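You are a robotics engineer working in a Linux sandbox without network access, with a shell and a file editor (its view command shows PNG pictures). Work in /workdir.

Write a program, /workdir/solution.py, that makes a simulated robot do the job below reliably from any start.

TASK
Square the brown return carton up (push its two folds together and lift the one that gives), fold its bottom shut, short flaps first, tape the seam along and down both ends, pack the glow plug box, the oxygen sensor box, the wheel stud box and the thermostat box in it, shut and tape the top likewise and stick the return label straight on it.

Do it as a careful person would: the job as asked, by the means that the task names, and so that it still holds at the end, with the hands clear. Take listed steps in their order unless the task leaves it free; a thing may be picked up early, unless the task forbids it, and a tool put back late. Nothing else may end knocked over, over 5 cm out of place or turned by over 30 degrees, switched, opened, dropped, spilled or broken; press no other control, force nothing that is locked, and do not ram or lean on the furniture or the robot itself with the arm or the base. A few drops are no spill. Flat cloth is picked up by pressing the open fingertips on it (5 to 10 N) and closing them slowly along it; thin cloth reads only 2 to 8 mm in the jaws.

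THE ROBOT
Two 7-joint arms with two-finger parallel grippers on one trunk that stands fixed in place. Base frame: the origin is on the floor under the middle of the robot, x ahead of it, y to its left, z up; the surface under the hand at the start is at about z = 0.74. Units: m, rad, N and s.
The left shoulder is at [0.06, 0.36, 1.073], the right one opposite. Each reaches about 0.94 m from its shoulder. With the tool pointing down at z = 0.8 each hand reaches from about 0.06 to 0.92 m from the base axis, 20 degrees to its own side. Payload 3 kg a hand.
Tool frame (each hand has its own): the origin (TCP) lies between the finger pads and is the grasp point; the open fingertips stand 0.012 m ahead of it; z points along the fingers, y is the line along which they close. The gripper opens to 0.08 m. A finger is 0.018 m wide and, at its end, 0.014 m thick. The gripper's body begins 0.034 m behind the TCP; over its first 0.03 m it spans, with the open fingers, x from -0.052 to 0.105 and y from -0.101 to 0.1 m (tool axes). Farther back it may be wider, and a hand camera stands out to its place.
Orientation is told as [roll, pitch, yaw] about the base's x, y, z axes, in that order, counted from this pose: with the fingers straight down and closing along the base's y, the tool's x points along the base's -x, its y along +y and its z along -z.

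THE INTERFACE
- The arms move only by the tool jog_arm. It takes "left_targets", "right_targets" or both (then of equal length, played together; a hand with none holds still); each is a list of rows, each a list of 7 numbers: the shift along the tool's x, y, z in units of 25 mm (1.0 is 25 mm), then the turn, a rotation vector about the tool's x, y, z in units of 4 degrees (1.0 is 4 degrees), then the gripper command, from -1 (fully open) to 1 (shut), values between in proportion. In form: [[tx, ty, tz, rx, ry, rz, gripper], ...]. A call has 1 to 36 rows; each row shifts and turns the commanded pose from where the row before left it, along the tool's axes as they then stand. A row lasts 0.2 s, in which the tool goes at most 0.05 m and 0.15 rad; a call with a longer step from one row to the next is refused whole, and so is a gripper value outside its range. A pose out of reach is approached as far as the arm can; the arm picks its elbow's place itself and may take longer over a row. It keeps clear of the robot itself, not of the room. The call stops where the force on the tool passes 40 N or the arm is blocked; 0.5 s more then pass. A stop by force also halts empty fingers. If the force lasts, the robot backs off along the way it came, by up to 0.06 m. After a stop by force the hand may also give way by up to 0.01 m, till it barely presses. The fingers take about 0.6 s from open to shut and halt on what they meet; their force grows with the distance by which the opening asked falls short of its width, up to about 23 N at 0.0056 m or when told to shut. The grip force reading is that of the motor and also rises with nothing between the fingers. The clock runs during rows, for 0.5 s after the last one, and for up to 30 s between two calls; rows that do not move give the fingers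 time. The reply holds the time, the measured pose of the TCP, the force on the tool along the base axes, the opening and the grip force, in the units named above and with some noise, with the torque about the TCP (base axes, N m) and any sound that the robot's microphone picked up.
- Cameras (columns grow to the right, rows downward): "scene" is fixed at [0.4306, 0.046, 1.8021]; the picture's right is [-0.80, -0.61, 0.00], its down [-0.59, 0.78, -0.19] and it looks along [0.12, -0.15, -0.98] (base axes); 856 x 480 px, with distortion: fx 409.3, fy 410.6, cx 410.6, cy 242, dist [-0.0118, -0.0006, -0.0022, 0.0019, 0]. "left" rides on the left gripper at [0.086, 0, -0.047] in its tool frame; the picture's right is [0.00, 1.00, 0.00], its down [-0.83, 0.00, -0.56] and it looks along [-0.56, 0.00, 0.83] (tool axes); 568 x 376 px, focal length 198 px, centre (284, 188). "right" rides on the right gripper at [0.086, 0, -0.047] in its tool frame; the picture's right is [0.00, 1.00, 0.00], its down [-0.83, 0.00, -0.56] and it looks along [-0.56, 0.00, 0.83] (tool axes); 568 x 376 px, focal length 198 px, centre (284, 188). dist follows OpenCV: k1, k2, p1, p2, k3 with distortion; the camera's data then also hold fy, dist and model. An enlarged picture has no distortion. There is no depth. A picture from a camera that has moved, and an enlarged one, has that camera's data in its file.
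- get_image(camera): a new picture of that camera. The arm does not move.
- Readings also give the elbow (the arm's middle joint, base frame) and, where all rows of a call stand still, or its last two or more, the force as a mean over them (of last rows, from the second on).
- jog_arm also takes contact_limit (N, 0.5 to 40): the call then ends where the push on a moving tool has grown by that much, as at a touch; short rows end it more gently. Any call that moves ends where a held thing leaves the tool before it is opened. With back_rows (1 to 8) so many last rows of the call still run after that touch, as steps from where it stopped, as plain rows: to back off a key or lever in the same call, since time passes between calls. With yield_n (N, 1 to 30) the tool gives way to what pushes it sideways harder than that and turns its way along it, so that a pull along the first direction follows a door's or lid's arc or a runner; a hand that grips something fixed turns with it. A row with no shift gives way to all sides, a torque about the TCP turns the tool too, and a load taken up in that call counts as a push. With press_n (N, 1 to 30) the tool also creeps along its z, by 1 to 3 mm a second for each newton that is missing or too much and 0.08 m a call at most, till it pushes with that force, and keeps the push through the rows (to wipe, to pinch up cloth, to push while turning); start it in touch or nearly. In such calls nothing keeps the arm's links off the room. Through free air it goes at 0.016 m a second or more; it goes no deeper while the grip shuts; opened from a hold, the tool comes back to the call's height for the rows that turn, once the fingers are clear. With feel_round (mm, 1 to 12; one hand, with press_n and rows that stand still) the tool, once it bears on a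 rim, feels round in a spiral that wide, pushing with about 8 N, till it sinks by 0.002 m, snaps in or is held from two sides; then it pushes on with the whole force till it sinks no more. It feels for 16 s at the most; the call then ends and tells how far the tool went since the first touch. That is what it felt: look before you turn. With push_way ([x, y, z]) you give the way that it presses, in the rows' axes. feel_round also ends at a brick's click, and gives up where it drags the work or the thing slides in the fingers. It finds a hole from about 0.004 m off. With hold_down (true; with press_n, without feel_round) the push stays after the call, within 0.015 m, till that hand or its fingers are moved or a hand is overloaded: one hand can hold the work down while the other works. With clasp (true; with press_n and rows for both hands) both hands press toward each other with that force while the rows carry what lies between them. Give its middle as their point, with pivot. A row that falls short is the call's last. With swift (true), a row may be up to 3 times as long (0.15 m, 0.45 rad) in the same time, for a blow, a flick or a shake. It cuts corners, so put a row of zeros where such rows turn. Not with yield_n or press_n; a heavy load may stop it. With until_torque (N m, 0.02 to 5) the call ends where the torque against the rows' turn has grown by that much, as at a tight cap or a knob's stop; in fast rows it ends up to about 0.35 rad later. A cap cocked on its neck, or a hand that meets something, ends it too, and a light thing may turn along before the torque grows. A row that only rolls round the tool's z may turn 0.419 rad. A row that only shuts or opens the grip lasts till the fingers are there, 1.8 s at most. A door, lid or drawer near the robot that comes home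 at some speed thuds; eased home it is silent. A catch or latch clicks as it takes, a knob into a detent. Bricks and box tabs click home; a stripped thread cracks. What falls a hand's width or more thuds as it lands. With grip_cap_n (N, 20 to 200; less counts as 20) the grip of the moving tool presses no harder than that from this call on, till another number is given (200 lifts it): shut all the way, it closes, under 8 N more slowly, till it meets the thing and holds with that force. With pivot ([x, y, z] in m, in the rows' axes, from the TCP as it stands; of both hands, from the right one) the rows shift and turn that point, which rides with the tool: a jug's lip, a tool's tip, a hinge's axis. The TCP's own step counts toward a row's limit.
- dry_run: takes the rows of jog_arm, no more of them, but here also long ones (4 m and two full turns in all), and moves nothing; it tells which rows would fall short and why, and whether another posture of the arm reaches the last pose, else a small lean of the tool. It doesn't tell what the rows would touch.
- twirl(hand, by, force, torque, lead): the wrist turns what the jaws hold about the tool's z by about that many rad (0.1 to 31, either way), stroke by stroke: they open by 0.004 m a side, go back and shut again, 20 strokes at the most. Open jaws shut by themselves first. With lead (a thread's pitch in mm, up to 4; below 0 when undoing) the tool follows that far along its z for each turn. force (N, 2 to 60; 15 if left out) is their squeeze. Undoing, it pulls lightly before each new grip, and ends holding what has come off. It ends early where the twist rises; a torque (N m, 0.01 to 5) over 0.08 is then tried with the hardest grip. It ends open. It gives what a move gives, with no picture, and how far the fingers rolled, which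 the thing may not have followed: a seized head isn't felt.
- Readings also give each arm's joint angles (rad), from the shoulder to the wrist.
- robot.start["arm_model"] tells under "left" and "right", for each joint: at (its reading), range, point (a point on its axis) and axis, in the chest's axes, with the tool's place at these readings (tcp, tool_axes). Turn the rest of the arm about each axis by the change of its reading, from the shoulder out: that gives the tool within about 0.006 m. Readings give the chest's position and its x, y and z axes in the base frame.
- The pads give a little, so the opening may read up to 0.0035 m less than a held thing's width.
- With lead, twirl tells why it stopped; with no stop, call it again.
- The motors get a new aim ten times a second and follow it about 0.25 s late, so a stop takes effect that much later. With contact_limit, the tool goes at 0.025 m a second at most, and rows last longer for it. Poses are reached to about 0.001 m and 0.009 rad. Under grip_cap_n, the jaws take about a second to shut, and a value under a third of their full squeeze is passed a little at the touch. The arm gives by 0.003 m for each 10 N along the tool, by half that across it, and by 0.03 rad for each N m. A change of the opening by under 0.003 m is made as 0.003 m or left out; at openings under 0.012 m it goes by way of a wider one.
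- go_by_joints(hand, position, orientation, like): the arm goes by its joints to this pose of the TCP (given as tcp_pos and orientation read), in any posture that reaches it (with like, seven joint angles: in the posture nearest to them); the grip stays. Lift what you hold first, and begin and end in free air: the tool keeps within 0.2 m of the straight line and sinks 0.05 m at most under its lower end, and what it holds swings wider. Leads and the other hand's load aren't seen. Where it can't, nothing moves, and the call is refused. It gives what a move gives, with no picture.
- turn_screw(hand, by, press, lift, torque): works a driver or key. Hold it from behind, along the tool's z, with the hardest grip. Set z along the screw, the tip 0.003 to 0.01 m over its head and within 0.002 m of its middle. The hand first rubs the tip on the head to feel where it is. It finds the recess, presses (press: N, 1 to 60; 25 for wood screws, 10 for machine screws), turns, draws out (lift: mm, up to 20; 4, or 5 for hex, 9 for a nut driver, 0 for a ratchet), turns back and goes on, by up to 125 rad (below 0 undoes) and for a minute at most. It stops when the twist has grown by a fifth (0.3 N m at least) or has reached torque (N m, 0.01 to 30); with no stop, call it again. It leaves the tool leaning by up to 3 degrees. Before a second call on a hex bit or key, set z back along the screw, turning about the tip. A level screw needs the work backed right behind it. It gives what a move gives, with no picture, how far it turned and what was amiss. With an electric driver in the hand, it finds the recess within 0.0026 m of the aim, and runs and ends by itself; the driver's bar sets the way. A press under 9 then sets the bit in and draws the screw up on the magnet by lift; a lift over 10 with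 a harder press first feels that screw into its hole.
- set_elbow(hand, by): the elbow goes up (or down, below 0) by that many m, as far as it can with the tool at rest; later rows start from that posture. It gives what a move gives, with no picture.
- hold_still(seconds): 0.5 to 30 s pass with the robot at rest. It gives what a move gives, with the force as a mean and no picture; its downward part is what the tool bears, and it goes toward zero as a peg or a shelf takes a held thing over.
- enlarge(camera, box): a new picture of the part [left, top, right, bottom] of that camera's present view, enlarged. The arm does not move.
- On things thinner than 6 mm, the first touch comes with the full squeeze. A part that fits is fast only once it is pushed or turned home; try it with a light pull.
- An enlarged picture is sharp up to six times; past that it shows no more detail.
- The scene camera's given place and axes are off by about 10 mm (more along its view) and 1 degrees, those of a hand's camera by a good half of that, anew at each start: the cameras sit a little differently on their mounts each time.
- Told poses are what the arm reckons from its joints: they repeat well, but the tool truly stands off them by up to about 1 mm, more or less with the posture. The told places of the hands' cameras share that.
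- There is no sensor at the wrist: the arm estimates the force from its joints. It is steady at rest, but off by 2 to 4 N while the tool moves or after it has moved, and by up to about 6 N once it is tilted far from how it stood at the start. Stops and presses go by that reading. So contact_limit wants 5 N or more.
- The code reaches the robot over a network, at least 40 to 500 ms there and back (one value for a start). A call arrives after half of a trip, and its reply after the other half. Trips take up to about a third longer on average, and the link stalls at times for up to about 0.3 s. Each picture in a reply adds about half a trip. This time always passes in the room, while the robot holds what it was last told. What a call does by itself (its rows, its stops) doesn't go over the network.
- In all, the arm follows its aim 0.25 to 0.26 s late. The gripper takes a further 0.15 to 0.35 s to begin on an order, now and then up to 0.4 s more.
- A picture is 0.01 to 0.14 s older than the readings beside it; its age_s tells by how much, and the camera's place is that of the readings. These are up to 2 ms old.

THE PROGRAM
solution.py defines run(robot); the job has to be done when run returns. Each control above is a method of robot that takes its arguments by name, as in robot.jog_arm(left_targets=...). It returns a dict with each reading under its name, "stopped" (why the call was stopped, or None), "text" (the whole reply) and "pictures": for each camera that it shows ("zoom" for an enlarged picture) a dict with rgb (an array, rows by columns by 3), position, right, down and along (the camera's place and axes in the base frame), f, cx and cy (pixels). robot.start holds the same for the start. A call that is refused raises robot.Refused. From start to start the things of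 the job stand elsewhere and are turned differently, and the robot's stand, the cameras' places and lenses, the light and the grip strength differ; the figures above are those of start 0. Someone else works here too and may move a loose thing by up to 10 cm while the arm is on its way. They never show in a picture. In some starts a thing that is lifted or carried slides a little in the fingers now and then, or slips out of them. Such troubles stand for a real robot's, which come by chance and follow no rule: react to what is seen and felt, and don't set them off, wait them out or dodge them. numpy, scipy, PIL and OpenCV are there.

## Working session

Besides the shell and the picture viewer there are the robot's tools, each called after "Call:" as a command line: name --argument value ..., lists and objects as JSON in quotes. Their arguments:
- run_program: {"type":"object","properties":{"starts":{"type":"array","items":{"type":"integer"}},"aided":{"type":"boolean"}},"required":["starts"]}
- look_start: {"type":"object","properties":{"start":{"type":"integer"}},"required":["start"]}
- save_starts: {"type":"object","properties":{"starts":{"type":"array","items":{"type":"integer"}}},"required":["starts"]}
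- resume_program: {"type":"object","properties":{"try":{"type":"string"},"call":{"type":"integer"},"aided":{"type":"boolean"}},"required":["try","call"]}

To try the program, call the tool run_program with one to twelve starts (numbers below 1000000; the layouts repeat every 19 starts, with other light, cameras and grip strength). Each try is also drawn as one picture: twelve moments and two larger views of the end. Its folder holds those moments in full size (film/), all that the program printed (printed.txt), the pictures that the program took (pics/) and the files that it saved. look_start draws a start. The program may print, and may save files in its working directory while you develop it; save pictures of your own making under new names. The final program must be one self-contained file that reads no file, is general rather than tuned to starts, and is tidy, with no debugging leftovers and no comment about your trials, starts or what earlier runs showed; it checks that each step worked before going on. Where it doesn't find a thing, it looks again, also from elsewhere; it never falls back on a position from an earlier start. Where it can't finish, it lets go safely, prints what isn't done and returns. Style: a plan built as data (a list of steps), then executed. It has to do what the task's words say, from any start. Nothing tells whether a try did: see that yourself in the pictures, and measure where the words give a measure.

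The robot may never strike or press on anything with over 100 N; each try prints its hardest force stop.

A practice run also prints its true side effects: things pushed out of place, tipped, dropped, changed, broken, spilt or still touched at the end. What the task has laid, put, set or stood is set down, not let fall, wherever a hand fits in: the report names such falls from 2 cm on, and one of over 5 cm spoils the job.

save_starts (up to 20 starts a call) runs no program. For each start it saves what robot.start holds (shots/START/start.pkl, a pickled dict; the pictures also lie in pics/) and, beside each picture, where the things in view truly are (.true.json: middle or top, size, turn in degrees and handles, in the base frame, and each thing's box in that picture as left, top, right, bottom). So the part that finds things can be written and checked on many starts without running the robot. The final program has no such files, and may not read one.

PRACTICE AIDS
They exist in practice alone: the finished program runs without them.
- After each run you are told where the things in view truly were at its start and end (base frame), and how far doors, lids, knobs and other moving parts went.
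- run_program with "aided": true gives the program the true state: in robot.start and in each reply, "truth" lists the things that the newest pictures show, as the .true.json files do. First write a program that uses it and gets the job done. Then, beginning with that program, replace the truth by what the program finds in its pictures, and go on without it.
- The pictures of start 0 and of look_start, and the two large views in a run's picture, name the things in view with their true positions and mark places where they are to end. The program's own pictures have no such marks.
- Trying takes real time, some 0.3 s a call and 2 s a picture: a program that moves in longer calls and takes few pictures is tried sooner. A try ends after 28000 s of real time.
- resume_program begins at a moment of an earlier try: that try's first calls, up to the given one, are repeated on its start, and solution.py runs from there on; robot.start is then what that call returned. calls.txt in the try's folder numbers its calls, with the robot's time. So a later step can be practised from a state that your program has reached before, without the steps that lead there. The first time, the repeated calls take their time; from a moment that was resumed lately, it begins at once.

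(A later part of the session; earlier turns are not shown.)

```bash
cd /workdir && ls src && wc -l src/*.py
```

```text
B
F
R
a_core.py
b_1poses.py
b_2room.py
b_3sight.py
b_4finders.py
c_1survey.py
c_2layout.py
c_3carton.py
c_4things.py
c_9plan.py
old
t0.py
t1.py
t2.py
t3.py
t4.py
t5.py
t6.py
t7.py
t8.py
tid.py
tr.py
z_dev.py
   287 src/a_core.py
   212 src/b_1poses.py
    48 src/b_2room.py
   166 src/b_3sight.py
   251 src/b_4finders.py
   166 src/c_1survey.py
   187 src/c_2layout.py
   259 src/c_3carton.py
   422 src/c_4things.py
    94 src/c_9plan.py
     1 src/t0.py
     3 src/t1.py
    32 src/t2.py
    16 src/t3.py
    20 src/t4.py
    16 src/t5.py
    17 src/t6.py
    20 src/t7.py
     4 src/t8.py
     2 src/tid.py
     4 src/tr.py
   123 src/z_dev.py
  2350 total
```

```bash
cd /workdir && cat src/a_core.py
```

```text
from collections import namedtuple
from itertools import combinations, product

import cv2
import numpy as np
from scipy.optimize import least_squares, minimize
from scipy.spatial.transform import Rotation

# ---------------------------------------------------------------- geometry

D = np.pi / 180
TABLE = 0.74
EX, EY, UP = np.eye(3)
DOWN = np.diag([-1.0, 1.0, -1.0])
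SIDE = {'left': 1, 'right': -1}
TIP = 0.012
OPEN = 0.08


class Trouble(Exception):
    """A step could not be done."""


def turn(vector):
    return Rotation.from_rotvec(vector).as_matrix()


def rotvec(matrix):
    return Rotation.from_matrix(matrix).as_rotvec()


def axes(z, y):
    """The tool axes with the fingers along z, closing as nearly along y as they can."""
    z = np.array(z, float) / np.linalg.norm(z)
    y = y - z * (y @ z)
    y = y / np.linalg.norm(y)
    return np.column_stack([np.cross(y, z), y, z])


def upright(yaw=0.0, pitch=0.0):
    """A hand that points down, turned by yaw; a positive pitch raises its camera. In degrees."""
    return turn(UP * yaw * D) @ turn(EY * pitch * D) @ DOWN


def wrap(angle, period=360.0):
    return (angle + period / 2) % period - period / 2


class Pose:
    """A place and axes of the TCP, with the opening that is wanted there (None keeps it)."""

    def __init__(self, p, R, gap=None):
        self.p, self.R, self.gap = np.array(p, float), R, gap

    def moved(self, by):
        return Pose(self.p + by, self.R, self.gap)

    def raised(self, by):
        return self.moved(UP * by)

    def backed(self, by):
        return self.moved(self.R[:, 2] * -by)

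    def at_height(self, z):
        return self.raised(TABLE + z - self.p[2])

    def opened(self, gap):
        return Pose(self.p, self.R, gap)


class Frame:
    """A spot on the table with a heading in degrees; z counts from the table top."""

    def __init__(self, xy, yaw):
        self.o, self.yaw, self.R = np.array([xy[0], xy[1], TABLE]), yaw, turn(UP * yaw * D)

    def at(self, x, y, z=0.0):
        return self.o + self.R @ [x, y, z]

    def place(self, points):
        return points @ self.R.T + self.o

    def local(self, points):
        return (points - self.o) @ self.R

    def shifted(self, x, y, yaw=0.0):
        return Frame(self.at(x, y), self.yaw + yaw)

    def toward(self, other, share):
        return Frame(self.o + (other.o - self.o) * share, self.yaw + wrap(other.yaw - self.yaw) * share)

    def pose(self, p, R, gap=None):
        return Pose(self.at(*p), self.R @ R, gap)

    def tips(self, p, R, gap=None):
        """The pose that has the middle of the fingertips at p."""
        return self.pose(np.array(p) - R[:, 2] * TIP, R, gap)


# ---------------------------------------------------------------- the arms

SHOULDER = {hand: np.array([0.06, 0.36 * side, 1.073]) for hand, side in SIDE.items()}
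READY = {hand: Pose([0.54, 0.44 * side, 1.08], upright(), OPEN) for hand, side in SIDE.items()}
PARK = {hand: Pose([0.31, 0.54 * side, 1.09], upright(), OPEN) for hand, side in SIDE.items()}


def bearing(hand, p):
    """The direction of p from the shoulder, in degrees."""
    d = p - SHOULDER[hand]
    return np.arctan2(d[1], d[0]) / D


def lean_and_yaw(hand, pose):
    """A pose's lean off straight down, and its yaw within the turn that the wrist has."""
    lean = np.cross(-UP, pose.R[:, 2])
    lean *= np.arccos(np.clip(-pose.R[2, 2], -1, 1)) / (np.linalg.norm(lean) + 1e-12)
    flat = turn(-lean) @ pose.R @ DOWN
    middle = bearing(hand, pose.p) - 45 * SIDE[hand]
    return lean, middle + wrap(np.arctan2(flat[1, 0], flat[0, 0]) / D - middle)


def wrist_room(hand, pose):
    """About how many degrees the last joint is from its stops at this pose."""
    return 164 - abs(lean_and_yaw(hand, pose)[1] - bearing(hand, pose.p) + 45 * SIDE[hand])


def reach_room(hand, pose):
    """About how far the pose is inside the arm's reach."""
    d = pose.p - pose.R[:, 2] * 0.207 - SHOULDER[hand]
    along = d @ pose.R[:, 2]
    return 0.719 - np.hypot(along, np.sqrt(max(0.0, d @ d - along ** 2)) - 0.088)


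def within_reach(hand, pose):
    """The pose, drawn toward the shoulder if the arm would be stretched."""
    inward = (SHOULDER[hand] - pose.p) * [1, 1, 0]
    return pose.moved(inward / np.linalg.norm(inward) * 1.2 * max(0.0, 0.015 - reach_room(hand, pose)))


def arc(hand, start, goal, height, parts=4):
    """Poses that lead up, over at the height and down to the goal, turning the way the wrist can."""
    top = max(TABLE + height, min(start.p[2], goal.p[2]))
    ends = [within_reach(hand, pose.raised(max(0.0, top - pose.p[2]))) for pose in (start, goal)]
    (lean0, yaw0), (lean1, yaw1) = (lean_and_yaw(hand, pose) for pose in ends)
    way = [ends[0].opened(None)]
    for k in np.linspace(0, 1, parts + 1)[1:]:
        R = turn(lean0 + (lean1 - lean0) * k) @ upright(yaw0 + (yaw1 - yaw0) * k)
        way.append(Pose(ends[0].p + (ends[1].p - ends[0].p) * k, R, goal.gap))
    return way + [goal]


class Arms:
    """Moves the hands through poses and keeps track of what they were last told."""

    def __init__(self, robot):
        self.robot, self.model = robot, robot.start['arm_model']
        self.now = robot.hold_still(seconds=0.5)
        self.aim = {hand: self.pose(hand).opened(0.0 if self.now[hand + '_gripper_force'] > 5 else self.gap(hand)) for hand in SIDE}
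        self.heard = ''

    def pose(self, hand):
        return Pose(self.now[hand + '_tcp_pos'], Rotation.from_euler('xyz', self.now[hand + '_orientation']).as_matrix() @ DOWN)

    def force(self, hand):
        return np.array(self.now[hand + '_wrist_force'])

    def gap(self, hand):
        return self.now[hand + '_finger_gap']

    def holds(self, hand):
        return self.gap(hand) > 0.0015 and self.now[hand + '_gripper_force'] > 8

    def joints(self, hand):
        return np.array(self.now[hand + '_joint angles'])

    def wait(self, seconds):
        self.now = self.robot.hold_still(seconds=seconds)

    def resync(self, *hands):
        self.aim.update({hand: self.pose(hand).opened(self.aim[hand].gap) for hand in hands or SIDE})

    def rows(self, ways, step, swing):
        """The rows that take the hands through their ways together, and the aims at the end."""
        rows, aims = {hand: [] for hand in ways}, {hand: self.aim[hand] for hand in ways}
        for goals in zip(*ways.values()):
            legs = {hand: (goal.p - aims[hand].p, rotvec(aims[hand].R.T @ goal.R)) for hand, goal in zip(ways, goals)}
            count = max(1, *(int(np.ceil(max(np.linalg.norm(d) / step, np.linalg.norm(r) / swing))) for d, r in legs.values()))
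            for hand, goal in zip(ways, goals):
                (d, r), start = legs[hand], aims[hand]
                gap = start.gap if goal.gap is None else goal.gap
                for k in range(count):
                    shift = (start.R @ turn(r * k / count)).T @ d / count
                    rows[hand].append([*map(float, shift / 0.025), *map(float, r / count / (4 * D)), float(np.clip(1 - gap / 0.04, -1, 1))])
                aims[hand] = goal.opened(gap)
        return rows, aims

    def reaches(self, **ways):
        rows, _ = self.rows(ways, 1.0, 2.0)
        try:
            return 'every row is in reach' in self.robot.dry_run(**{hand + '_targets': r for hand, r in rows.items()})['text']
        except self.robot.Refused:
            return False

    def move(self, left=None, right=None, step=0.035, swing=0.12, must=True, **options):
        """Goes through the poses; tells whether it got there, or with must raises where it did not."""
        ways = {hand: way if isinstance(way, list) else [way] for hand, way in (('left', left), ('right', right)) if way}
        rows, aims = self.rows(ways, step, swing)
        self.heard = ''
        for first in range(0, len(next(iter(rows.values()))), 36):
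            self.now = self.robot.jog_arm(**{hand + '_targets': r[first:first + 36] for hand, r in rows.items()}, **options)
            lines = self.now['text'].split('\n')
            self.heard += ' '.join(line[6:] for line in lines if line.startswith('heard:'))
            why = self.now['stopped'] or next((line for line in lines if 'out of reach' in line), None)
            if why:
                for hand, r in rows.items():
                    self.aim[hand] = self.aim[hand].opened((1 - r[min(first + 35, len(r) - 1)][6]) * 0.04)
                self.resync()
                if must:
                    raise Trouble('a move was cut short: ' + why)
                return False
        self.aim.update(aims)
        return True

    def swing_to(self, hand, goal, like=None):
        """Goes by the joints, into the given posture or else into one with the elbow up; tells whether there was a way."""
        if like is None:
            side, heading = -SIDE[hand], bearing(hand, goal.p)
            like = [side * heading * D, 0.3, 0.0, 2.0, 0.0, 0.85, side * (heading - lean_and_yaw(hand, goal)[1]) * D]
        angles = Rotation.from_matrix(goal.R @ DOWN).as_euler('xyz')
        try:
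            self.now = self.robot.go_by_joints(hand=hand, position=goal.p.tolist(), orientation=angles.tolist(), like=list(map(float, like)))
        except self.robot.Refused:
            return False
        if self.now['stopped']:
            self.resync()
            raise Trouble('a swing was cut short: ' + self.now['stopped'])
        self.aim[hand] = goal.opened(self.aim[hand].gap)
        return True

    def pose_at(self, hand, angles):
        model, R, t = self.model[hand], np.eye(3), np.zeros(3)
        for axis, point, zero, angle in zip(model['axis'], model['point'], model['at'], angles):
            axis, point = R @ axis, R @ point + t
            Q = turn(axis / np.linalg.norm(axis) * (angle - zero))
            R, t = Q @ R, Q @ (t - point) + point
        _, y, z = np.array(model['tool_axes'])
        return Pose(R @ model['tcp'] + t + self.now['chest position'], R @ axes(z, y))

    def take_posture(self, hand, angles):
        """Goes by the joints to these joint angles, in shorter swings if a long one is refused."""
        if not self.swing_to(hand, self.pose_at(hand, angles), angles):
            if np.abs(self.joints(hand) - angles).max() < 0.3:
                raise Trouble(f'the {hand} arm finds no way into its posture')
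            self.take_posture(hand, (self.joints(hand) + angles) / 2)
            self.take_posture(hand, angles)

    def travel(self, height, left=None, right=None, step=0.045):
        """Takes one hand or both to their goals, crossing at no less than the height."""
        ways = {hand: arc(hand, self.aim[hand], goal, height) for hand, goal in (('left', left), ('right', right)) if goal}
        if self.reaches(**ways):
            self.move(**ways, step=step, swing=0.14)
        elif left and right:
            self.travel(height, left=left, step=step)
            self.travel(height, right=right, step=step)
        else:
            (hand, way), = ways.items()
            log('   by joints', hand)
            self.move(**{hand: way[0].raised(0.05)}, step=step, must=False)
            if not self.swing_to(hand, way[-2].raised(0.05)):
                raise Trouble(f'the {hand} hand finds no way to its goal')
            self.move(**{hand: way[-2:]}, step=step)
        astray = {hand: way[-1] for hand, way in ways.items() if np.linalg.norm(self.pose(hand).p - way[-1].p) > 0.008}
        if astray:
            log('   astray', {h: np.round((self.pose(h).p - p.p) * 1000) for h, p in astray.items()})
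            self.resync(*astray)
            self.move(**astray, step=0.01)

    def shift_elbow(self, hand, by=0.3):
        self.now = self.robot.set_elbow(hand=hand, by=float(by))

    def straighten(self, *hands, gap=OPEN):
        """Brings the arms to where they wait, in their plain posture with the elbow up."""
        self.travel(0.33, **{hand: READY[hand].opened(gap) for hand in hands})
        for hand in hands:
            if np.abs(self.joints(hand)[[2, 4]]).max() > 0.25:
                self.shift_elbow(hand)
                self.swing_to(hand, READY[hand])
```

```bash
cd /workdir && cat src/c_4things.py
```

```text
# ---------------------------------------------------------------- taking things and setting them down


def grip(job, hand, grasp, widths, force=GENTLE):
    """Comes down on a thing from just above, grips it and lifts it a little."""
    arms = job.arms
    arms.move(**{hand: grasp}, step=0.012, contact_limit=10)
    keep(job, hand, 'grasp')
    arms.move(**{hand: grasp.opened(0.0)}, grip_cap_n=force)
    say(job, 'grip', [hand])
    if not any(-0.004 < arms.gap(hand) - width < 0.003 for width in widths):
        raise Trouble('the fingers did not get a proper hold')
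    job.taken_from[hand] = grasp
    arms.move(**{hand: grasp.opened(0.0).raised(0.03)}, step=0.01)


def set_down(job, hand, pose, height):
    arms = job.arms
    arms.travel(height, **{hand: pose.opened(0.0).raised(0.025)}, step=0.03)
    arms.move(**{hand: pose.opened(0.0)}, step=0.005, contact_limit=9, must=False)
    say(job, 'set down', [hand])
    arms.move(**{hand: arms.aim[hand].opened(pose.gap)})
    job.taken_from.pop(hand, None)
    away = arms.aim[hand].backed(0.035 if abs(pose.R[2, 1]) > sin(25) else 0.0)
    arms.move(**{hand: [away, away.raised(0.1)]}, step=0.025)


def hover_over_box(job, name, *styles):
    """Brings the left hand over a box and makes sure that it is still there; gives the grasp for it."""
    arms, seen = job.arms, None
    park(job, 'right')
    for _ in range(5):
        grasp, room = best_grasp(job.boxes[name], around(job, name), *styles)
        if room < 0:
            raise Trouble(f'there is no room to take the {name}')
        above = grasp.raised(0.07).opened(OPEN)
        if seen and np.linalg.norm(above.p - arms.aim['left'].p) < 0.01 and np.linalg.norm(rotvec(above.R.T @ arms.aim['left'].R)) < 8 * D:
            return grasp
        arms.travel(0.25, left=above)
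        seen = find_box(look(job, 'left'), name, job.boxes[name].frame.o)
        check(job, name, seen, 'hover room %.0f' % (room * 1000))
        if seen is None:
            break
        job.boxes[name] = seen
    locate_box(job, name)
    raise Trouble(f'the {name} was not where it had been seen')


def make_room(job):
    """Sets aside the boxes that are in the way of the work or too close to be taken; for that the open carton gives way if it must."""
    sweep, packing = whole_sweep(job), job.state == 'top wide open'
    for _ in range(8):
        name = next_to_move(job, sweep)
        if name is None:
            break
        if packing and best_grasp(job.boxes[name], around(job, name), *ANY_GRASP)[1] < 0.004:
            tow_carton(job, spot_away_from(job, name))
        grasp = hover_over_box(job, name, *ANY_GRASP)
        there, pose = free_spot(job, name, grasp, sweep)
        grip(job, 'left', grasp, there.size)
        set_down(job, 'left', pose, CARRYING['left'] if packing else there.size[2] + 0.1)
        job.boxes[name] = there
        locate_box(job, name)
    else:
        raise Trouble('the boxes are still in the way')
    if packing and not agree(job.carton, job.station, play=3):
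        tow_carton(job, job.station)


def pack(job, name):
    """Sets a box down in the first row of the carton that has room; at the ends the hand rolls to clear the rim."""
    if name not in job.boxes:
        return
    arms, berth = job.arms, BERTHS[name]
    grasp = hover_over_box(job, name, berth[:2])
    size = job.boxes[name].size
    grip(job, 'left', grasp, size)
    width = arms.gap('left')
    mishap(job, name)
    for y, roll in berth.rows:
        def at(z, share, gap=None):
            return inside_pose(job.carton, berth.x, y * share, z, berth.pitch, roll * share, gap)

        down = FLOOR * (2 if roll else 1) + size[2] * cos(roll) + width / 2 * sin(abs(roll)) + 0.0015
        arms.travel(0.26, left=at(0.26, 0), step=0.03)
        keep(job, 'left', 'held')
        arms.move(left=[at(0.2, 0.3), at(down + 0.07, 1)], step=0.02)
        arms.move(left=at(down, 1), step=0.008, contact_limit=12, must=False)
        reached = arms.pose('left').p[2] - TABLE
        say(job, 'in %.0f' % ((reached - down) * 1000), ['left'])
        if reached - down + size[2] < 0.086:
            for gap in (width + 0.008, width + 0.024) if roll else (width + 0.009,):
                arms.move(left=at(reached, 1, gap))
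        arms.move(left=[at(down + 0.07, 1), at(0.25, 0)], step=0.02)
        if not arms.holds('left'):
            del job.taken_from['left']
            locate_box(job, name)
            break
    if name in job.boxes:
        raise Trouble(f'the {name} is not in the carton')


# ---------------------------------------------------------------- the tape

def turn_elbow_out(job):
    """Brings the right arm into the one posture from which it reaches all of the tape's way."""
    arms = job.arms
    arms.straighten('right')
    arms.travel(0.2, right=arms.pose_at('right', WAY_TO_ELBOW_OUT[0]))
    for angles in WAY_TO_ELBOW_OUT:
        arms.take_posture('right', angles)


def gun_in_place(job, play):
    """The tape gun, if it lies about in its place."""
    view = look_at(job, 'right', job.gun.at(-0.02, 0), 0.27, job.gun.yaw, 0)
    guns = (find_gun(view, spot) for spot in hub_spots(view))
    return next((gun for gun in guns if gun and agree(gun, job.gun, play=play)), None)


def take_gun(job):
    arms = job.arms
    for _ in range(4):
        turn_elbow_out(job)
        seen = gun_in_place(job, 5)
        check(job, 'tape gun', seen, 'hover')
        if seen:
            arms.shift_elbow('right', min(-0.01, ELBOW_OUT_HEIGHT - arms.now['right_elbow'][2]))
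            arms.move(right=[gun_grasp(seen).raised(0.09), gun_grasp(seen).raised(0.05)])
            job.gun_away = True
            grip(job, 'right', gun_grasp(seen), [0.023], FIRM)
            job.taken_from['right'] = gun_grasp(job.gun)
            return
        locate_gun(job)
    raise Trouble('the tape gun is not where it seems to be')


def guide_gun(job, *way, step=0.008):
    """Moves the roller through spots (y, z, tilt); tells whether tape was heard coming off."""
    job.arms.move(right=[gun_pose(job.carton, *spot) for spot in way], step=step, swing=0.07)
    return 'rip' in job.arms.heard


def tape_wall(job, side, start, end, tilt):
    """Presses the roller on an end wall till the tape takes, and rolls it from one height to another."""
    def roll_to(z, depth, step):
        return guide_gun(job, (side * (LENGTH + ROLLER_RADIUS - depth), z, tilt), step=step)

    roll_to(start, -0.012, 0.012)
    free = job.arms.force('right')
    for depth in np.arange(-0.005, 0.018, 0.0025):
        took = roll_to(start, depth, 0.004)
        if took or side * (job.arms.force('right') - free) @ job.carton.R[:, 1] > 6:
            break
    log('  wall d=%.1f F=%.1f' % (depth * 1000, side * (job.arms.force('right') - free) @ job.carton.R[:, 1]), took)
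    took |= roll_to(start, depth + 0.002, 0.004)
    return [took, roll_to(end, depth + 0.003, 0.006)]


def tape_seam(job, rim, start, end):
    """Rolls along the seam in short stretches, keeping up the pressure."""
    arms = job.arms
    z = rim + ROLLER_RADIUS + 0.012
    guide_gun(job, (start, z, 10))
    free = arms.force('right')[2]
    z -= bear_down(job, TAPE_FORCE, 0.03, 'right')['right']
    took = []
    for y in np.linspace(start, end, 4)[1:]:
        z -= np.clip((TAPE_FORCE - arms.force('right')[2] + free) / 3500, -0.002, 0.002)
        took.append(guide_gun(job, (y, z, 10), step=0.006))
        log('  seam z=%.1f F=%.1f' % ((z - rim - ROLLER_RADIUS) * 1000, arms.force('right')[2] - free), took[-1], end='')
    log()
    return took


def hold_carton(job, pose):
    job.arms.move(left=pose.raised(0.008), step=0.008)
    bear_down(job, 11, 0.025, 'left')
    say(job, 'hold', ['left'])


def run_strip(job, rim, way_back):
    """Rolls the tape on; tells whether it took everywhere. Meanwhile way_back is kept filled with the moves that lead out again."""
    arms, carton, top, wall = job.arms, job.carton, rim + ROLLER_RADIUS, LENGTH + ROLLER_RADIUS

    def legs(*spots):
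        return [{'right': gun_pose(carton, *spot)} for spot in spots]

    guide_gun(job, (-wall - 0.04, rim - 0.03, -50), step=0.02)
    mishap(job, 1)
    say(job, 'beside', ['right'])
    took = tape_wall(job, -1, rim - 0.042, rim - 0.006, -50)
    if not any(took):
        return False
    guide_gun(job, (-wall - 0.004, rim + 0.002, -50), (-wall, top + 0.012, -25))
    way_back[:0] = legs((-wall - 0.08, rim + 0.06, 0))
    took += tape_seam(job, rim, -0.116, -0.035)
    ways = [pinning_way(carton, rim, *spot) for spot in PINNING]
    arms.move(left=[seam_pose(carton, rim + 0.04), ways[0][0]])
    mishap(job, 2)
    took += tape_seam(job, rim, -0.035, 0.116)
    guide_gun(job, (0.120, top + 0.01, 10), (wall, top + 0.007, 40), (wall + 0.01, rim + 0.004, 70))
    way_back[:0] = [{'left': PARK['left']}] + legs((wall + 0.12, rim + 0.02, 70), (wall + 0.05, rim + 0.07, 55), (0.08, rim + 0.07, 10))
    *over, pin = next((way for way in ways if arms.reaches(left=way + [way[-1].raised(-0.01)])), ways[-1])
    way_back[:0] = legs((wall + 0.015, rim + 0.006, 70)) + [{'left': pose} for pose in over[-2::-1]]
    arms.move(left=over)
    hold_carton(job, pin)
    took += tape_wall(job, 1, rim - 0.008, rim - 0.043, 70)
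    guide_gun(job, (wall + 0.015, rim - 0.043, 70))
    log('  took', np.int32(took))
    mishap(job, 3)
    return all(took)


def tape(job, end):
    """Runs one strip up the right end wall, along the seam and down the left end wall, while the left hand holds the carton."""
    if job.state in job.taped:
        return
    true_up(job, end)
    take_gun(job)
    arms, carton, rim, way_back = job.arms, job.carton, RIM[end], []
    home, beside = gun_grasp(job.gun), gun_pose(carton, -0.275, 0.055, 5)
    aside = home.moved(carton.R @ [0, min(0, -0.44 - carton.local(home.p)[1]), 0.035]).opened(0.0)
    arms.travel(rim + 0.13, left=seam_pose(carton, rim + 0.08))
    arms.shift_elbow('left')
    hold_carton(job, seam_pose(carton, rim))
    mishap(job, 0, arc('right', aside, beside, 0))
    arms.move(right=arc('right', aside, beside, 0), step=0.03, swing=0.14)
    try:
        if run_strip(job, rim, way_back):
            job.taped.add(end + ' taped')
    finally:
        for leg in way_back:
            arms.move(**leg, step=0.025, swing=0.09, must=False)
        if arms.holds('right'):
            arms.move(right=arc('right', beside, aside, 0), step=0.03, swing=0.12)
            set_down(job, 'right', home, 0)
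            job.gun_away = gun_in_place(job, 2.5) is None
    if job.gun_away or end + ' taped' not in job.taped:
        raise Trouble('the tape gun is not in its place' if job.gun_away else 'the tape did not take all along')
    arms.straighten('right')


# ---------------------------------------------------------------- a tape gun that has slipped

def obstacles(job):
    end = job.state.split()[0]
    return job.things() + [Block(job.carton, (2 * WIDTH + 0.01, 2 * LENGTH + 0.01, RIM[end] + (0.005 if end + ' taped' in job.taped else 0.06)))]


def suits(job, pose):
    """Whether the right hand can come to this pose."""
    poses = [pose, pose.backed(0.05), pose.backed(0.05).raised(0.06)]
    return (wrist_room('right', pose) > 15 and reach_room('right', pose) > 0.015 and clearance(poses, obstacles(job)) > 0.007
            and hand_points(pose)[:, 2].min() > TABLE)


def locate_fallen_gun(job):
    def find(_, spot):
        views = [close_up(job, 'right', look_at(job, 'right', spot, 0.42, *side), spot, 0.22) for side in ((0, 15), (60, -10), (-50, -10))]
        return find_fallen_gun(views, spot)
    return locate(job, 'tape gun', 'right', job.gun.toward(job.carton, 0.3).o, red_spots, find, 0.4)


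def clear_height(job, start, goal, load, most):
    """The least height, up to so much over the ends, at which the right hand takes a load (points in its frame) past everything."""
    def room(way):
        return room_for(np.vstack([np.vstack([PALM, load]) @ pose.R.T + pose.p for pose in way]), obstacles(job))

    heights = max(start.p[2], goal.p[2]) - TABLE + np.arange(0.03, most, 0.04)
    return next((height for height in heights if room(arc('right', start, goal, height, 10)[1:-1]) > min(0.015, room([start]))), None)


def move_gun(job, grasp, goal, height):
    job.arms.travel(0.36, right=grasp.backed(0.05))
    grip(job, 'right', grasp, np.arange(0.022, 0.061, 0.005), FIRM)
    set_down(job, 'right', goal, height)


def turn_gun_over(job, gun, grasp):
    """Lifts the gun by its handle's end till it hangs, takes it to its place and lets it sink there with the hub up."""
    arms, yaw = job.arms, 180 * (grasp.R[:, 1] @ gun.R[:, 1] < 0)
    places = [job.gun.shifted(0, y, by) for by in (0, -20, 20, -40, 40, -60, 60) for y in (0, -0.06)]
    place = next((place for place in places if suits(job, laying_pose(place, yaw, 0).opened(0.046))), None)
    if place is None:
        raise Trouble('there is no room to turn the tape gun over')
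    arms.travel(0.36, right=grasp.backed(0.05))
    grip(job, 'right', grasp, [0.023])
    foot, hanging = gun.p + gun.R @ [ROLLER[0], HANDLE_END[1], 0], axes(-UP, grasp.R[:, 1])
    rise = Rotation.align_vectors([UP], [grasp.p - foot])[0].as_rotvec()
    up = [within_reach('right', Pose(foot + turn(rise * share) @ (grasp.p - foot), hanging)) for share in (0.25, 0.5, 0.75, 1)]
    down = [within_reach('right', laying_pose(place, yaw, angle)) for angle in range(90, -1, -10)]
    height = clear_height(job, up[-1], down[0], lattice([-0.06, 0.06], [-0.07, 0.07], [0.1, 0.2, 0.29]), 0.3) or 0.58
    arms.move(right=up, step=0.02)
    arms.travel(height, right=within_reach('right', down[0].raised(0.025)), step=0.02)
    arms.move(right=down, step=0.015)
    say(job, 'laid', ['right'])
    arms.move(right=down[-1].opened(0.046))
    lift_hands(job, 0.1, 'right')


def nudge_gun(job, pose, goal):
    job.arms.travel(0.36, right=pose.raised(0.02))
    job.arms.move(right=pose, step=0.008)
    sunk = bear_down(job, 10, 0.03, 'right')['right']
    job.arms.move(right=goal.raised(-sunk), step=0.008)
    say(job, 'nudged', ['right'])
    lift_hands(job, 0.05, 'right')


def lying_frame(gun):
    """The spot and heading of a gun, if it lies flat with its hub up."""
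    return Frame(gun.p, np.arctan2(gun.R[1, 0], gun.R[0, 0]) / D) if gun.R[2, 2] > cos(12) and gun.p[2] < TABLE + 0.04 else None


def way_home(job, gun):
    """The action that brings a gun from this pose to its place, with its arguments, if there is room for any."""
    lying, moves = lying_frame(gun), []
    if lying and suits(job, gun_grasp(lying)):
        moves.append((gun_grasp(lying), gun_grasp(job.gun)))
    back = wrap(job.gun.yaw - np.arctan2(gun.R[1, 0], gun.R[0, 0]) / D)
    for grasp in (grasp for grasp in grasps_across(gun, ROLL, gun.R[:, 2], 0.04, OPEN) if suits(job, grasp)):
        moves += [(grasp, tipped_pose(gun, grasp, job.gun, back + by)) for by in sorted(range(-90, 91, 30), key=abs)]
    for grasp, goal in moves:
        load = (GUN_POINTS @ gun.R.T + gun.p - grasp.p) @ grasp.R
        height = suits(job, goal) and clear_height(job, grasp, goal, load, 0.05 if job.carton.local(gun.p)[1] < -LENGTH else 0.3)
        if height:
            return move_gun, grasp, goal, height
    return next(((turn_gun_over, gun, grasp) for grasp in grasps_across(gun, HANDLE_END, gun.R[:, 1], 0, 0.046) if suits(job, grasp)), None)


def way_into_the_open(job, gun):
    """The action that draws a hemmed-in gun along the table, by a pinch or else by the fingertips on its roll."""
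    def room(way):
        return room_for(GUN_POINTS @ gun.R.T + gun.p + way, obstacles(job))

    def merit(way):
        x, y, _ = gun.p + way
        return (min(room(way), 0.08) + 0.1 * bool(room(way) > 0.01 and way_home(job, gun.moved(way))) - 0.2 * np.linalg.norm(gun.p + way - job.gun.o)
                - 5 * max(0, job.front + 0.1 - x, job.ends['right'] + 0.1 - y, 5 * (min(room(0), 0.01) - room(way / 2))))

    face = gun.R[:, 2]
    top = gun.p + gun.R @ ROLL + UP * (0.053 * np.hypot(*face[:2]) + 0.028 * abs(face[2]) + 0.012)
    leans = [turn(turn(UP * side * D) @ EX * lean * D) @ upright(yaw)
             for lean in (0, 20, 35) for side in range(0, 360 if lean else 1, 45) for yaw in (0, 45, -45, 90, -90, 135)]
    holds = grasps_across(gun, ROLL, face, 0.04, OPEN) + grasps_across(gun, HANDLE_END, face, 0, 0.065)
    holds += grasps_across(gun, HANDLE, gun.R[:, 1], 0, 0.046) + [Pose(top - R[:, 2] * TIP, R, 0.0) for R in leans]
    ways = sorted((turn(UP * yaw * D) @ EX * far for yaw in range(0, 360, 30) for far in (0.07, 0.15)), key=merit, reverse=True)
    for way, hold in product(ways[:8], [hold for hold in holds if suits(job, hold)]):
        if suits(job, hold.moved(way)):
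            return (move_gun, hold, hold.moved(way), 0) if hold.gap else (nudge_gun, hold, hold.moved(way))
    raise Trouble('the hand does not get at the tape gun')


def fetch_gun(job):
    """Finds the tape gun after it has slipped, and lays it back in its place."""
    for _ in range(7):
        gun = locate_fallen_gun(job)
        if lying_frame(gun) and agree(lying_frame(gun), job.gun, play=2.5):
            job.gun_away = False
            return
        action, *arguments = way_home(job, gun) or way_into_the_open(job, gun)
        log('  ', action.__name__, arguments[0].gap, len(arguments) > 2 and round(arguments[2], 2))
        action(job, *arguments)
        job.arms.straighten('right')
    raise Trouble('the tape gun is not back in its place')


# ---------------------------------------------------------------- the label

def take_label(job):
    arms = job.arms
    locate_label(job)
    label = job.label
    arms.travel(0.25, left=label_pose(label, -0.10, 0.2, 0.024))
    arms.move(left=label_pose(label, -0.07, 0.082, 0.024), step=0.02)
    arms.move(left=label_pose(label, -0.040, 0.075, 0.024), step=0.008)
    arms.move(left=label_pose(label, -0.038, 0.091, 0.024), step=0.005)
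    arms.move(left=label_pose(label, -0.038, 0.091, 0.0), grip_cap_n=FIRM)
    say(job, 'label', ['left'])
    arms.move(left=[label_pose(label, x, z, 0.0) for x, z in ((-0.048, 0.1), (-0.06, 0.13))], step=0.005)
    arms.move(left=label_pose(label, -0.06, 0.22, 0.0), step=0.012)


def dab(job, spot, x, y):
    """Presses a spot of the label down with the right hand's fingertips."""
    job.arms.move(right=[job.arms.aim['right'].at_height(LID + 0.04), dab_pose(spot, x, y, LID + 0.025), dab_pose(spot, x, y, LID + 0.005)], step=0.015)
    sunk = bear_down(job, 8, 0.016, 'right')
    say(job, 'dab %.1f' % (sunk['right'] * 1000))


def lay_label(job, spot):
    """Lays the label's free end on the spot, pins it there and lets go of the other end."""
    arms = job.arms
    arms.travel(0.25, left=label_pose(spot, -0.004, LID + 0.11, 0.0), step=0.025)
    arms.move(left=label_pose(spot, -0.004, LID + 0.075, 0.0), step=0.01)
    arms.move(left=[label_pose(spot, x, LID + z, 0.0, tilt) for x, z, tilt in ((-0.022, 0.05, 43), (-0.031, 0.03, 46))], step=0.004)
    job.label_laid = True
    arms.travel(0.25, right=dab_pose(spot, 0.1, 0, LID + 0.06))
    dab(job, spot, 0.042, 0)
    arms.move(left=label_pose(spot, -0.027, LID + 0.035, 0.014, 46))
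    arms.move(left=label_pose(spot, -0.085, LID + 0.033, 0.014, 46), step=0.004)


def stick_label(job):
    """Lays the label along the near flap, presses all of it down and checks that it lies straight."""
    spot = job.carton.shifted(-0.043, 0.006, -90)
    if not job.label_laid:
        take_label(job)
        lay_label(job, spot)
    park(job, 'left')
    bring(job, LID + 0.05, right=dab_pose(spot, 0.01, 0, LID + 0.04))
    for x, y in ((0.01, 0), (-0.02, 0), (-0.045, 0.02), (-0.045, -0.02), (0.045, -0.02), (0.045, 0.02)):
        dab(job, spot, x, y)
    middle = spot.at(0, 0, LID)
    seen = find_label(close_up(job, 'right', look_at(job, 'right', middle, 0.42), middle, 0.13), middle, LID)
    log('label', seen and (np.round(spot.local(seen.o) * 1000), round(wrap(seen.yaw - spot.yaw, 180), 1)))
    job.label_laid = seen is not None
    if seen is None or abs(wrap(seen.yaw - spot.yaw, 180)) > 7:
        raise Trouble('the label does not lie straight on the carton')
```

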